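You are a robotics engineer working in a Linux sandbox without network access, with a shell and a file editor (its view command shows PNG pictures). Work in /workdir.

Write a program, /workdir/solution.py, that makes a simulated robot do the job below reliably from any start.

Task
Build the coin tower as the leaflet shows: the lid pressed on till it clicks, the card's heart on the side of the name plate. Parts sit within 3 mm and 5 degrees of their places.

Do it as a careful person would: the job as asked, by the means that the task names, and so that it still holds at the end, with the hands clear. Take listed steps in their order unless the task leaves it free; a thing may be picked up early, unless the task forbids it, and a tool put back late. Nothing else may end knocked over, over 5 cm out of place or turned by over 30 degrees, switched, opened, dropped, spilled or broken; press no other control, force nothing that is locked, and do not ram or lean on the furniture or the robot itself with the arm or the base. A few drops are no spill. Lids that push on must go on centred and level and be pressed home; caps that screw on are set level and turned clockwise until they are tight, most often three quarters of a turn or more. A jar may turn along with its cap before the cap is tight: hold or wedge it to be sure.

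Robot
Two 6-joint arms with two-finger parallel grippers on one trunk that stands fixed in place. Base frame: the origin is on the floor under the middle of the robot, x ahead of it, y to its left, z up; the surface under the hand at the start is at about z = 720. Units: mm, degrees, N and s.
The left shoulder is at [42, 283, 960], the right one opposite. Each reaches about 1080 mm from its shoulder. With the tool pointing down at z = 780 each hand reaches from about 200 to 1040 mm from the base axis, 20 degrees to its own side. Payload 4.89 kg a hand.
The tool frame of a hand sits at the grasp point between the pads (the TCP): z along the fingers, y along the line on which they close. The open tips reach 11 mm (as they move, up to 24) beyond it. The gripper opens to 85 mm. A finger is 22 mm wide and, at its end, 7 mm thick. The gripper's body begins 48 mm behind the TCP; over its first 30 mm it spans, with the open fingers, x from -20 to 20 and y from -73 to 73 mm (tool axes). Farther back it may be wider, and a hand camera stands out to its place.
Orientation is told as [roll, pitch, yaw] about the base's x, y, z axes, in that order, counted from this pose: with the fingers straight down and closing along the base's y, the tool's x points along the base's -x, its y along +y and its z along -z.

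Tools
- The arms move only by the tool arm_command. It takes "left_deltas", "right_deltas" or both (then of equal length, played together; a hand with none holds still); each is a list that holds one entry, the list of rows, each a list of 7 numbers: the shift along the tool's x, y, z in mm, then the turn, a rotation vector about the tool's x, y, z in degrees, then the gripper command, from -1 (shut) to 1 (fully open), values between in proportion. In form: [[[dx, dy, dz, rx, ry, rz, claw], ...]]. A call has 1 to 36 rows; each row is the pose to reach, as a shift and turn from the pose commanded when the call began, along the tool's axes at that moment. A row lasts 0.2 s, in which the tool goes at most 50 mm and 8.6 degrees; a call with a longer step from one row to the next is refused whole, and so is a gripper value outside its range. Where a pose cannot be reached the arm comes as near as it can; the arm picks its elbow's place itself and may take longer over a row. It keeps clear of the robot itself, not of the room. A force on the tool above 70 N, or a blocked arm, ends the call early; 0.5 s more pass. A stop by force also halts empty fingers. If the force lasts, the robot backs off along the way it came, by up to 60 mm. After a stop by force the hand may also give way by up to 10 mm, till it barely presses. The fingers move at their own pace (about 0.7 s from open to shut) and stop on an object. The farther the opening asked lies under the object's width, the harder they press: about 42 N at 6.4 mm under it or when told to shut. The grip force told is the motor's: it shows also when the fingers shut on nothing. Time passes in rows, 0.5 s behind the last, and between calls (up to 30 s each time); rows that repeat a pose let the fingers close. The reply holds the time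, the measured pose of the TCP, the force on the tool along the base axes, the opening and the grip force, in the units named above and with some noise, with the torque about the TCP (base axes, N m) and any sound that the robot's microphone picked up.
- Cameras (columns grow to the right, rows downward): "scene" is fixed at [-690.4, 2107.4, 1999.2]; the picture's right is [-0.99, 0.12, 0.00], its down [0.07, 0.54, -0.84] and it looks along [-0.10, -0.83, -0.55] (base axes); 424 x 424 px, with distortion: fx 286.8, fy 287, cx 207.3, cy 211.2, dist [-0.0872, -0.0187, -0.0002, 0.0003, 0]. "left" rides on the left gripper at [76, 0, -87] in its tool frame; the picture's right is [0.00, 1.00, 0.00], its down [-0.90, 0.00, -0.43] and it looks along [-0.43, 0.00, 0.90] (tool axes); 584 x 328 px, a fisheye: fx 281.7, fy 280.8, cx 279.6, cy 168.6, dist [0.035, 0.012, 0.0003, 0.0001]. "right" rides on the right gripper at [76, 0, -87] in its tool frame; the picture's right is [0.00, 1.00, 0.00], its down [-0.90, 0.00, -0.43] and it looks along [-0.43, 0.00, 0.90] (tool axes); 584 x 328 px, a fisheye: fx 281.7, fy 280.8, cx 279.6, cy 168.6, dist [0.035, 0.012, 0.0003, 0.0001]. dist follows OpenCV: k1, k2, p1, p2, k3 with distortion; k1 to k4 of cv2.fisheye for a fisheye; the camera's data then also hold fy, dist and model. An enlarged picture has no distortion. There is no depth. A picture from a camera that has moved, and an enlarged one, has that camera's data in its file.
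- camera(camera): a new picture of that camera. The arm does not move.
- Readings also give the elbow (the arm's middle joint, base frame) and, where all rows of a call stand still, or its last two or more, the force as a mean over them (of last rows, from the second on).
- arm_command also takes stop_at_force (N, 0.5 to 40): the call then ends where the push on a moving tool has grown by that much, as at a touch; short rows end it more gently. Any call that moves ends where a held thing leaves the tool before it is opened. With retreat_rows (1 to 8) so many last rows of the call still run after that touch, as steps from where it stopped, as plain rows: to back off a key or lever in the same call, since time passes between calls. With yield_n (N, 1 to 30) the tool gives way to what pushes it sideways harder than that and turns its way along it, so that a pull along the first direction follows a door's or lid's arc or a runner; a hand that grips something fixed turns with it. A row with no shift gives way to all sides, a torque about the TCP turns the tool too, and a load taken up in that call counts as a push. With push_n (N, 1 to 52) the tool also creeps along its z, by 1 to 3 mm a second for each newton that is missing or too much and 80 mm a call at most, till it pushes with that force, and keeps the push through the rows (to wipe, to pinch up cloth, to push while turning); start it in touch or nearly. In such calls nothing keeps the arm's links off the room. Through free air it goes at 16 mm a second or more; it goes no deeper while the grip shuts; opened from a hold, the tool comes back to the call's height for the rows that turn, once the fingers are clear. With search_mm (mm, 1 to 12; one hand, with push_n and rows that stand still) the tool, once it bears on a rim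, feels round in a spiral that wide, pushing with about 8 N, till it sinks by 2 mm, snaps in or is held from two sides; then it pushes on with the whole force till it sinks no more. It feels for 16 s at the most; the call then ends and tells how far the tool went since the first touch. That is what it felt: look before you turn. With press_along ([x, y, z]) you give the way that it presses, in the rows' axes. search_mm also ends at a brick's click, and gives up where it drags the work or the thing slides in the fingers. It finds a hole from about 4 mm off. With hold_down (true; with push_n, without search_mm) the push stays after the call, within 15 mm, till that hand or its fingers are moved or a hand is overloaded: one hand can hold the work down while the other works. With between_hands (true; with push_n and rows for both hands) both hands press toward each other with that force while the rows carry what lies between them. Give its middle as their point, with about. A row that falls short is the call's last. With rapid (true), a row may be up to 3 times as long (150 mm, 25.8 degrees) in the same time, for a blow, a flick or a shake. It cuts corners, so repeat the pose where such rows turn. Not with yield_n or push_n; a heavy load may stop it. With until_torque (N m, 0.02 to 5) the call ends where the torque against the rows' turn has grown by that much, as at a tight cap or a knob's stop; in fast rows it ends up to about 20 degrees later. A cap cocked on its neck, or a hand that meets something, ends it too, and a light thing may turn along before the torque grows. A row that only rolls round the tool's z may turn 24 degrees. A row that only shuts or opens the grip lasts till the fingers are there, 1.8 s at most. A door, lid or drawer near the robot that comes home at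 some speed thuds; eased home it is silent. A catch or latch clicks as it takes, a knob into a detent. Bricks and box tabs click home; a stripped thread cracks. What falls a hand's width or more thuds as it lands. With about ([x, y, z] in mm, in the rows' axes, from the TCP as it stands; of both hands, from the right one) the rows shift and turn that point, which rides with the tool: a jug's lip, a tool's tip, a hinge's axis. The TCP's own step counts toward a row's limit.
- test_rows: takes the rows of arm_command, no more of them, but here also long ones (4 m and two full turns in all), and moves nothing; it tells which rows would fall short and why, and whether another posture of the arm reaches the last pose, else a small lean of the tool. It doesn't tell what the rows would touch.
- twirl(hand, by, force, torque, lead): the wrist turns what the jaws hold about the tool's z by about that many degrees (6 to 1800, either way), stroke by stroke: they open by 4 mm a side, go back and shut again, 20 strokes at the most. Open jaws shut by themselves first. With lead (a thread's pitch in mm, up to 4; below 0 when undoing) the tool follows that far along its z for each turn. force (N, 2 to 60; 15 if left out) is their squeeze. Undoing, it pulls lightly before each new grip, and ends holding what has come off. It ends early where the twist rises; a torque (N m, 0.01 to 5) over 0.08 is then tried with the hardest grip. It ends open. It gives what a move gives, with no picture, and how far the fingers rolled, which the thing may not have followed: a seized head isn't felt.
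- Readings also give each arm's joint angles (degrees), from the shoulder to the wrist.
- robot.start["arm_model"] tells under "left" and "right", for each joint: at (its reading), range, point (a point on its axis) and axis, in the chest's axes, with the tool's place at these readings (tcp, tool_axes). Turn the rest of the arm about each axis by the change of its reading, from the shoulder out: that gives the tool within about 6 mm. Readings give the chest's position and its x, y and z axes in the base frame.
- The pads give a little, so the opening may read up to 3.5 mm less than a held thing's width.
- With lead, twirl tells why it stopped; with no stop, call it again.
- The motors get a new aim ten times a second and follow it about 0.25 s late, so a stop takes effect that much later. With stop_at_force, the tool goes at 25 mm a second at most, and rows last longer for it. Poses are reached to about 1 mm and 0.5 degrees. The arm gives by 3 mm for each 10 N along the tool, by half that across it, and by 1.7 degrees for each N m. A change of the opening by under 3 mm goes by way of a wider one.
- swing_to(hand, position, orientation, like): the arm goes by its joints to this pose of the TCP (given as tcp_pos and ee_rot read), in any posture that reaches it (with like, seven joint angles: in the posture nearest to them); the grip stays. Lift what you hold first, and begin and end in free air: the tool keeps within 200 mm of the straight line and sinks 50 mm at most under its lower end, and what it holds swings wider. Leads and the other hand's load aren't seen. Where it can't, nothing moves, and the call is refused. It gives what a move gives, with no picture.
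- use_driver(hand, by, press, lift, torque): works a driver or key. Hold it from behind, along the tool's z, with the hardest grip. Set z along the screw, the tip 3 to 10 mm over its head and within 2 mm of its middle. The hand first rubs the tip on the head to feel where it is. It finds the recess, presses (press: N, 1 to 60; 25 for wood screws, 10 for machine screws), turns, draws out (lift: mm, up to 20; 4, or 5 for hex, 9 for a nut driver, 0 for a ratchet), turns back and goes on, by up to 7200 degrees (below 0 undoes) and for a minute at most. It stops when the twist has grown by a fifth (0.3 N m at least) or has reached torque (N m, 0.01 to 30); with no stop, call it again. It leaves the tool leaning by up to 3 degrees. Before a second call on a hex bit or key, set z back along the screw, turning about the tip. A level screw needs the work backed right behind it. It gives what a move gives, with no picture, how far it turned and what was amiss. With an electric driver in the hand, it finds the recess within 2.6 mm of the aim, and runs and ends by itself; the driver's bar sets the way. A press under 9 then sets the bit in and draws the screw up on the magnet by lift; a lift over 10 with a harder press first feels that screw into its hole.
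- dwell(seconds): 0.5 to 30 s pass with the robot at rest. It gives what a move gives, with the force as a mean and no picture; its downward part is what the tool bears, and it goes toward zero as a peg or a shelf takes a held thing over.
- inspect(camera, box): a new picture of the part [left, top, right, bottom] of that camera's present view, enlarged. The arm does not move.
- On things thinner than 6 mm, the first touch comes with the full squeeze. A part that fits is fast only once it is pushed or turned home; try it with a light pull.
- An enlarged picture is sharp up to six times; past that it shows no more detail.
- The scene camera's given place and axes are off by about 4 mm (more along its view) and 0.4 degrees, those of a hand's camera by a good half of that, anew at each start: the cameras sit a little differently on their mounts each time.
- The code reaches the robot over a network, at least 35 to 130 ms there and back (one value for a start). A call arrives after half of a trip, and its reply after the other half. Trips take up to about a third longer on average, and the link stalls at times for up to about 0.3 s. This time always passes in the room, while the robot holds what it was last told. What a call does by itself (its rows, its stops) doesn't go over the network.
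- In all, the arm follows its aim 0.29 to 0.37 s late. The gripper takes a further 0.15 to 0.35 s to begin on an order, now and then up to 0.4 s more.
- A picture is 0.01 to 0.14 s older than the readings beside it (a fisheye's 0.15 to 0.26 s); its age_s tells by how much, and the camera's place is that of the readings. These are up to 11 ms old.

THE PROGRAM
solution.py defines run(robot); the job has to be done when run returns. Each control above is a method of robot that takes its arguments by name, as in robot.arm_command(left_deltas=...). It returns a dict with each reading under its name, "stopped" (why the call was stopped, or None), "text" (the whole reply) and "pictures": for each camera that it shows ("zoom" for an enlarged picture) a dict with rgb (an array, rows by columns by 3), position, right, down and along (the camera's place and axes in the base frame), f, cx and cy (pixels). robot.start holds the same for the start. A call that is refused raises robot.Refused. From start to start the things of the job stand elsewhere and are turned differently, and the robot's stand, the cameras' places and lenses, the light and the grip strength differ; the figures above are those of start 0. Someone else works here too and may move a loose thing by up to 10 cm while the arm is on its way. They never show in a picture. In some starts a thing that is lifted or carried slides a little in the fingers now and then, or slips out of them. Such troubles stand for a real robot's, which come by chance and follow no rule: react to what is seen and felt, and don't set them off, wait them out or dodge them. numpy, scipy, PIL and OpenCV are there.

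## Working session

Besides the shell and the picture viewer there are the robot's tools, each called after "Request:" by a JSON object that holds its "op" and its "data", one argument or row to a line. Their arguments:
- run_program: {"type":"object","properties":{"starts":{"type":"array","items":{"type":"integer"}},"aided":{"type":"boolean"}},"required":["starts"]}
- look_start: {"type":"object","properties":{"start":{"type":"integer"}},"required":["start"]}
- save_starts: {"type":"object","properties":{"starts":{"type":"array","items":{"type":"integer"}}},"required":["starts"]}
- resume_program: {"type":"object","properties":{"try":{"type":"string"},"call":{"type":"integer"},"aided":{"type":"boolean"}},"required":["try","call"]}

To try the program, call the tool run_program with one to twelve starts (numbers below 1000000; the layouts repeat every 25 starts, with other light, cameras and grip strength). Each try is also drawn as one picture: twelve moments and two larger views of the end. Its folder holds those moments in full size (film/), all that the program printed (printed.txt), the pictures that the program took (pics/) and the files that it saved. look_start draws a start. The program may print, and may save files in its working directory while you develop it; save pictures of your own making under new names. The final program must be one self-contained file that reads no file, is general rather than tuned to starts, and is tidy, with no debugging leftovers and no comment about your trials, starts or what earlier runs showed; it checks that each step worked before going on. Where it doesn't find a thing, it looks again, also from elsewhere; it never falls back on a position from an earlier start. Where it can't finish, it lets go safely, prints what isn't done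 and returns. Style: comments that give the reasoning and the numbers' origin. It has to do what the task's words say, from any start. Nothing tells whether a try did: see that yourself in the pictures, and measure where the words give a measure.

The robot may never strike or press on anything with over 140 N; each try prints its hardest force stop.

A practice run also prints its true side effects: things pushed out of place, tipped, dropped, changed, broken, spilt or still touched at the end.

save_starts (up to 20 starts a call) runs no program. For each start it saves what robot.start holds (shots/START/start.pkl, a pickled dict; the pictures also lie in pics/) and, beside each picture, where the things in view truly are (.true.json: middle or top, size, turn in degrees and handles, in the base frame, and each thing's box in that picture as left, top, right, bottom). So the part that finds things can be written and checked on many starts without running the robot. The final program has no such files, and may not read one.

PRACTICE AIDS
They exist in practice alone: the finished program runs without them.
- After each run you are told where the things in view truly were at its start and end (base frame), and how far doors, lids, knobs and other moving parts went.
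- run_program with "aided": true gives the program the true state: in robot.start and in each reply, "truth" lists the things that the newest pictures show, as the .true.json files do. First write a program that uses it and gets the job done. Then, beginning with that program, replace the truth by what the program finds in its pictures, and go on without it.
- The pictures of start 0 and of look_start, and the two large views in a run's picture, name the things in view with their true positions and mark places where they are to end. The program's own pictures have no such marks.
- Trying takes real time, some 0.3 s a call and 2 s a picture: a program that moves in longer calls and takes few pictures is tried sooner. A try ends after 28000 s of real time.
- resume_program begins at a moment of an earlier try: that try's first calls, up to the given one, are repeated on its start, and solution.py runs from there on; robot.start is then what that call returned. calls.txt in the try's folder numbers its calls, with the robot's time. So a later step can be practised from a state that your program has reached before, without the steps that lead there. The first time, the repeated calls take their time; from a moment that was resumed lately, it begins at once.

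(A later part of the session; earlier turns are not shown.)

View /tmp/m.png

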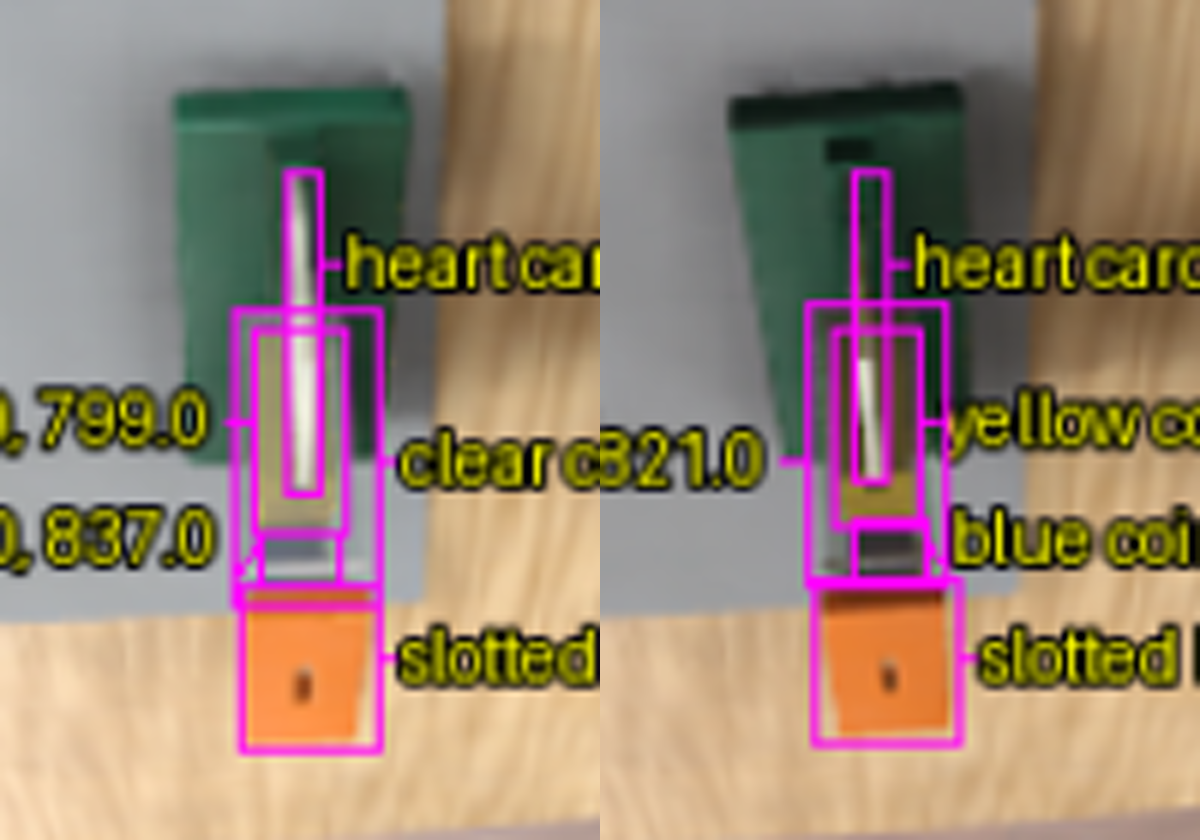

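View /tmp/o.png

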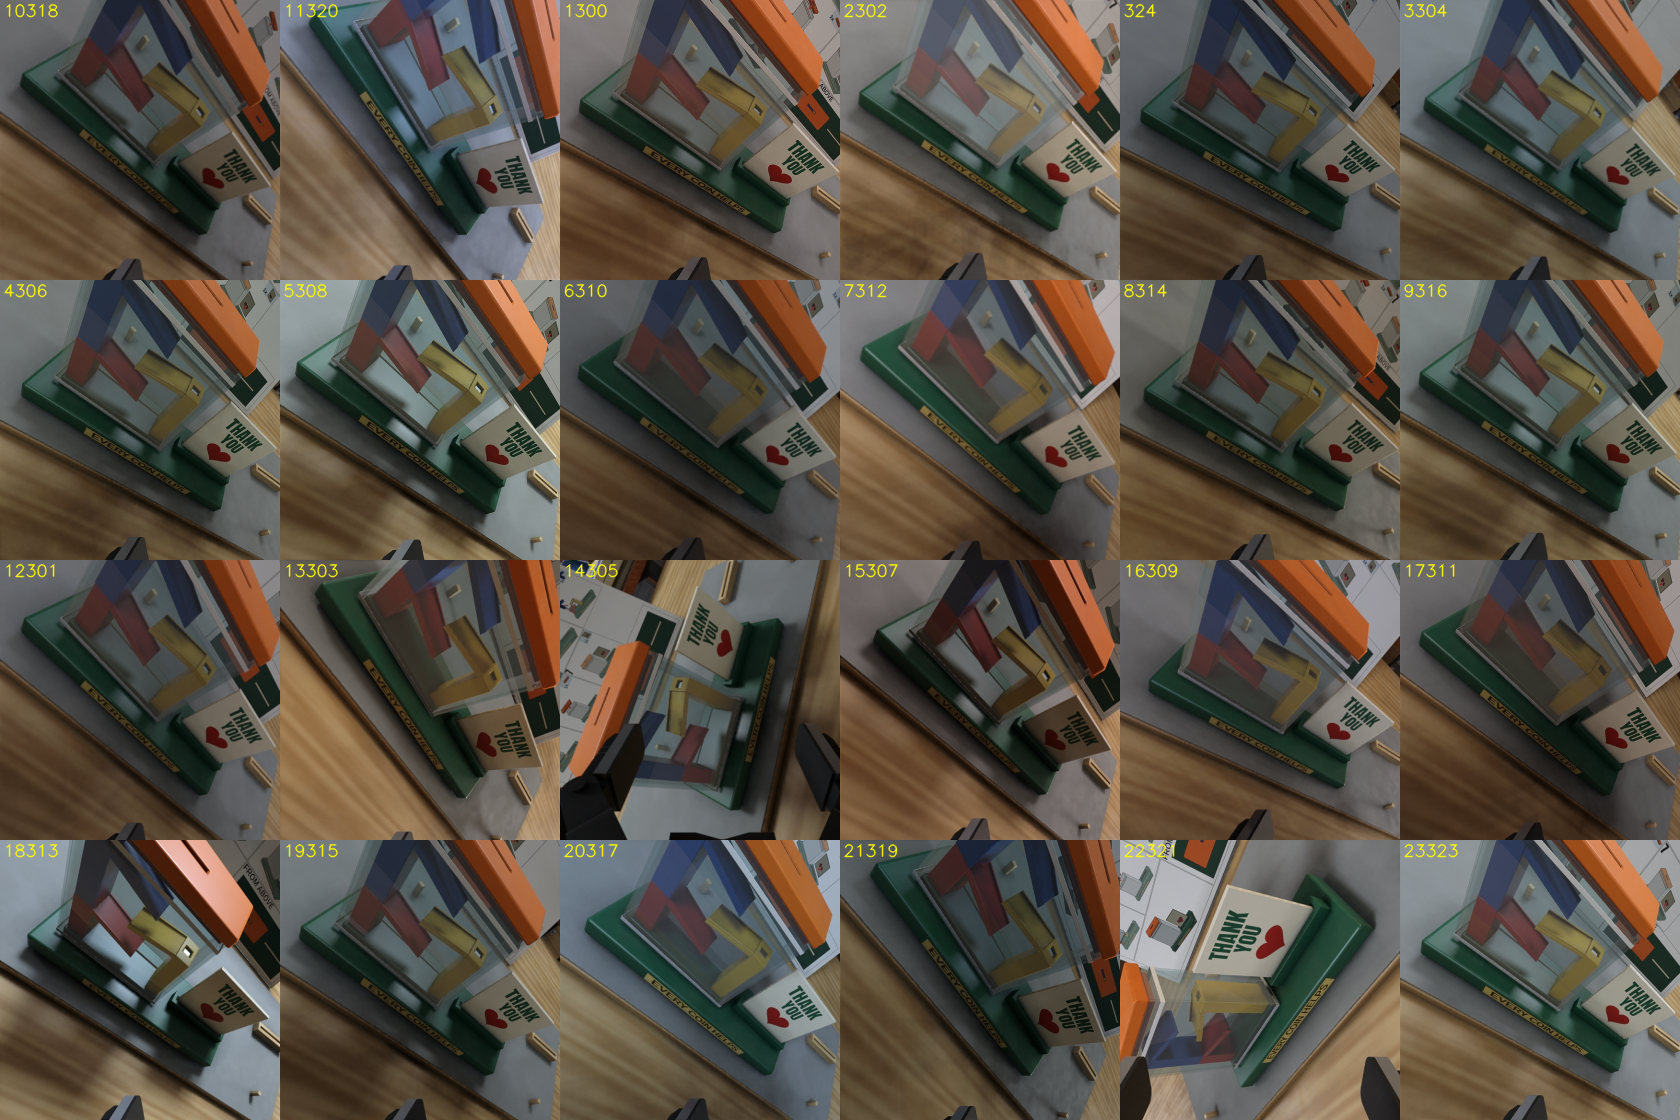

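```bash
cd /workdir; grep -B9 -A14 "fingers met" runs/023_start207/log.txt | grep -v set_fingers | cut -c1-170; grep -l "fingers met" runs/0[12]*/log.txt; md5sum solution.py dev/final_candidate_1.py
```

```text
540 #63 take_stock:fit lid v72-73 0.76  d [0.3 0.0 -0.1][0.0 -0.1 0.1] 0s
540 #64 take_stock:fit card v72-73 0.66  d [2.1 -1.9 -0.8][0.9 1.3 0.6] 0s
550 #65 locate:find lid v74-75 0.80 [775.0 -17.5 731.9][0.0 0.3 -4.5] d [0.1 -0.5 -0.0][-0.7 -0.0 0.0] 1s
550 PLAN lid right w48 [0.0 0.0 25.3][180.0 -0.0 0.0] P
558 #66 grasp:fit lid v74-76 0.80  d [0.1 -0.0 0.0][-0.0 -0.2 -0.2] 0s
558 #67 confirmed lid [76] 0.93
562   grasp:feel r  w68.5 F[-0.8 0.3 1.5] row 15 (right hand): FORCE
566   back_off:feel r  w68.5 F[0.5 0.0 0.6] 
566 SETBACK the fingers met something on their way to the lid grasp < pick < install
573 #68 take_stock:fit base v77-78 0.59  d [-1.9 1.2 0.7][2.7 0.5 0.3] 0s
573 #69 take_stock:fit card v77-78 0.68  d [2.3 -2.4 -0.5][0.7 1.2 0.6] 0s
620 #70 search:find lid v79-82 0.75 [799.8 -65.2 731.6][0.8 0.3 -3.0] d [28.5 -45.6 -0.1][0.8 -0.0 1.5] 1s
630 #71 locate:find lid v83-84 0.81 [799.2 -66.2 732.0][0.5 0.4 -2.9] d [-0.6 -1.0 0.4][-0.3 0.1 0.1] 1s
630 PLAN lid right w48 [0.0 0.0 34.3][0.0 180.0 0.0] P
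640 #72 grasp:fit lid v83-85 0.73  d [-0.0 0.0 -0.1][-0.0 0.1 0.1] 0s
640 #73 confirmed lid [85] 0.93
644   grasp:feel r  w68.6 F[-0.5 -0.4 -0.5] 
648   lift_clear:feel r  w47.9 F[-0.7 -0.1 -0.6] 
660 #74 confirmed lid [86] 0.90
664   insert:feel r rel[1.2 2.1 16.0][-0.2 -0.2 0.4] w47.9 F[0.5 -0.1 -0.2] 
runs/014_start3/log.txt
runs/016_start12/log.txt
runs/017_start22/log.txt
runs/023_start207/log.txt
c3f3fb6726eb62a91a2ced2a8f3d6d13  solution.py
c3f3fb6726eb62a91a2ced2a8f3d6d13  dev/final_candidate_1.py
```

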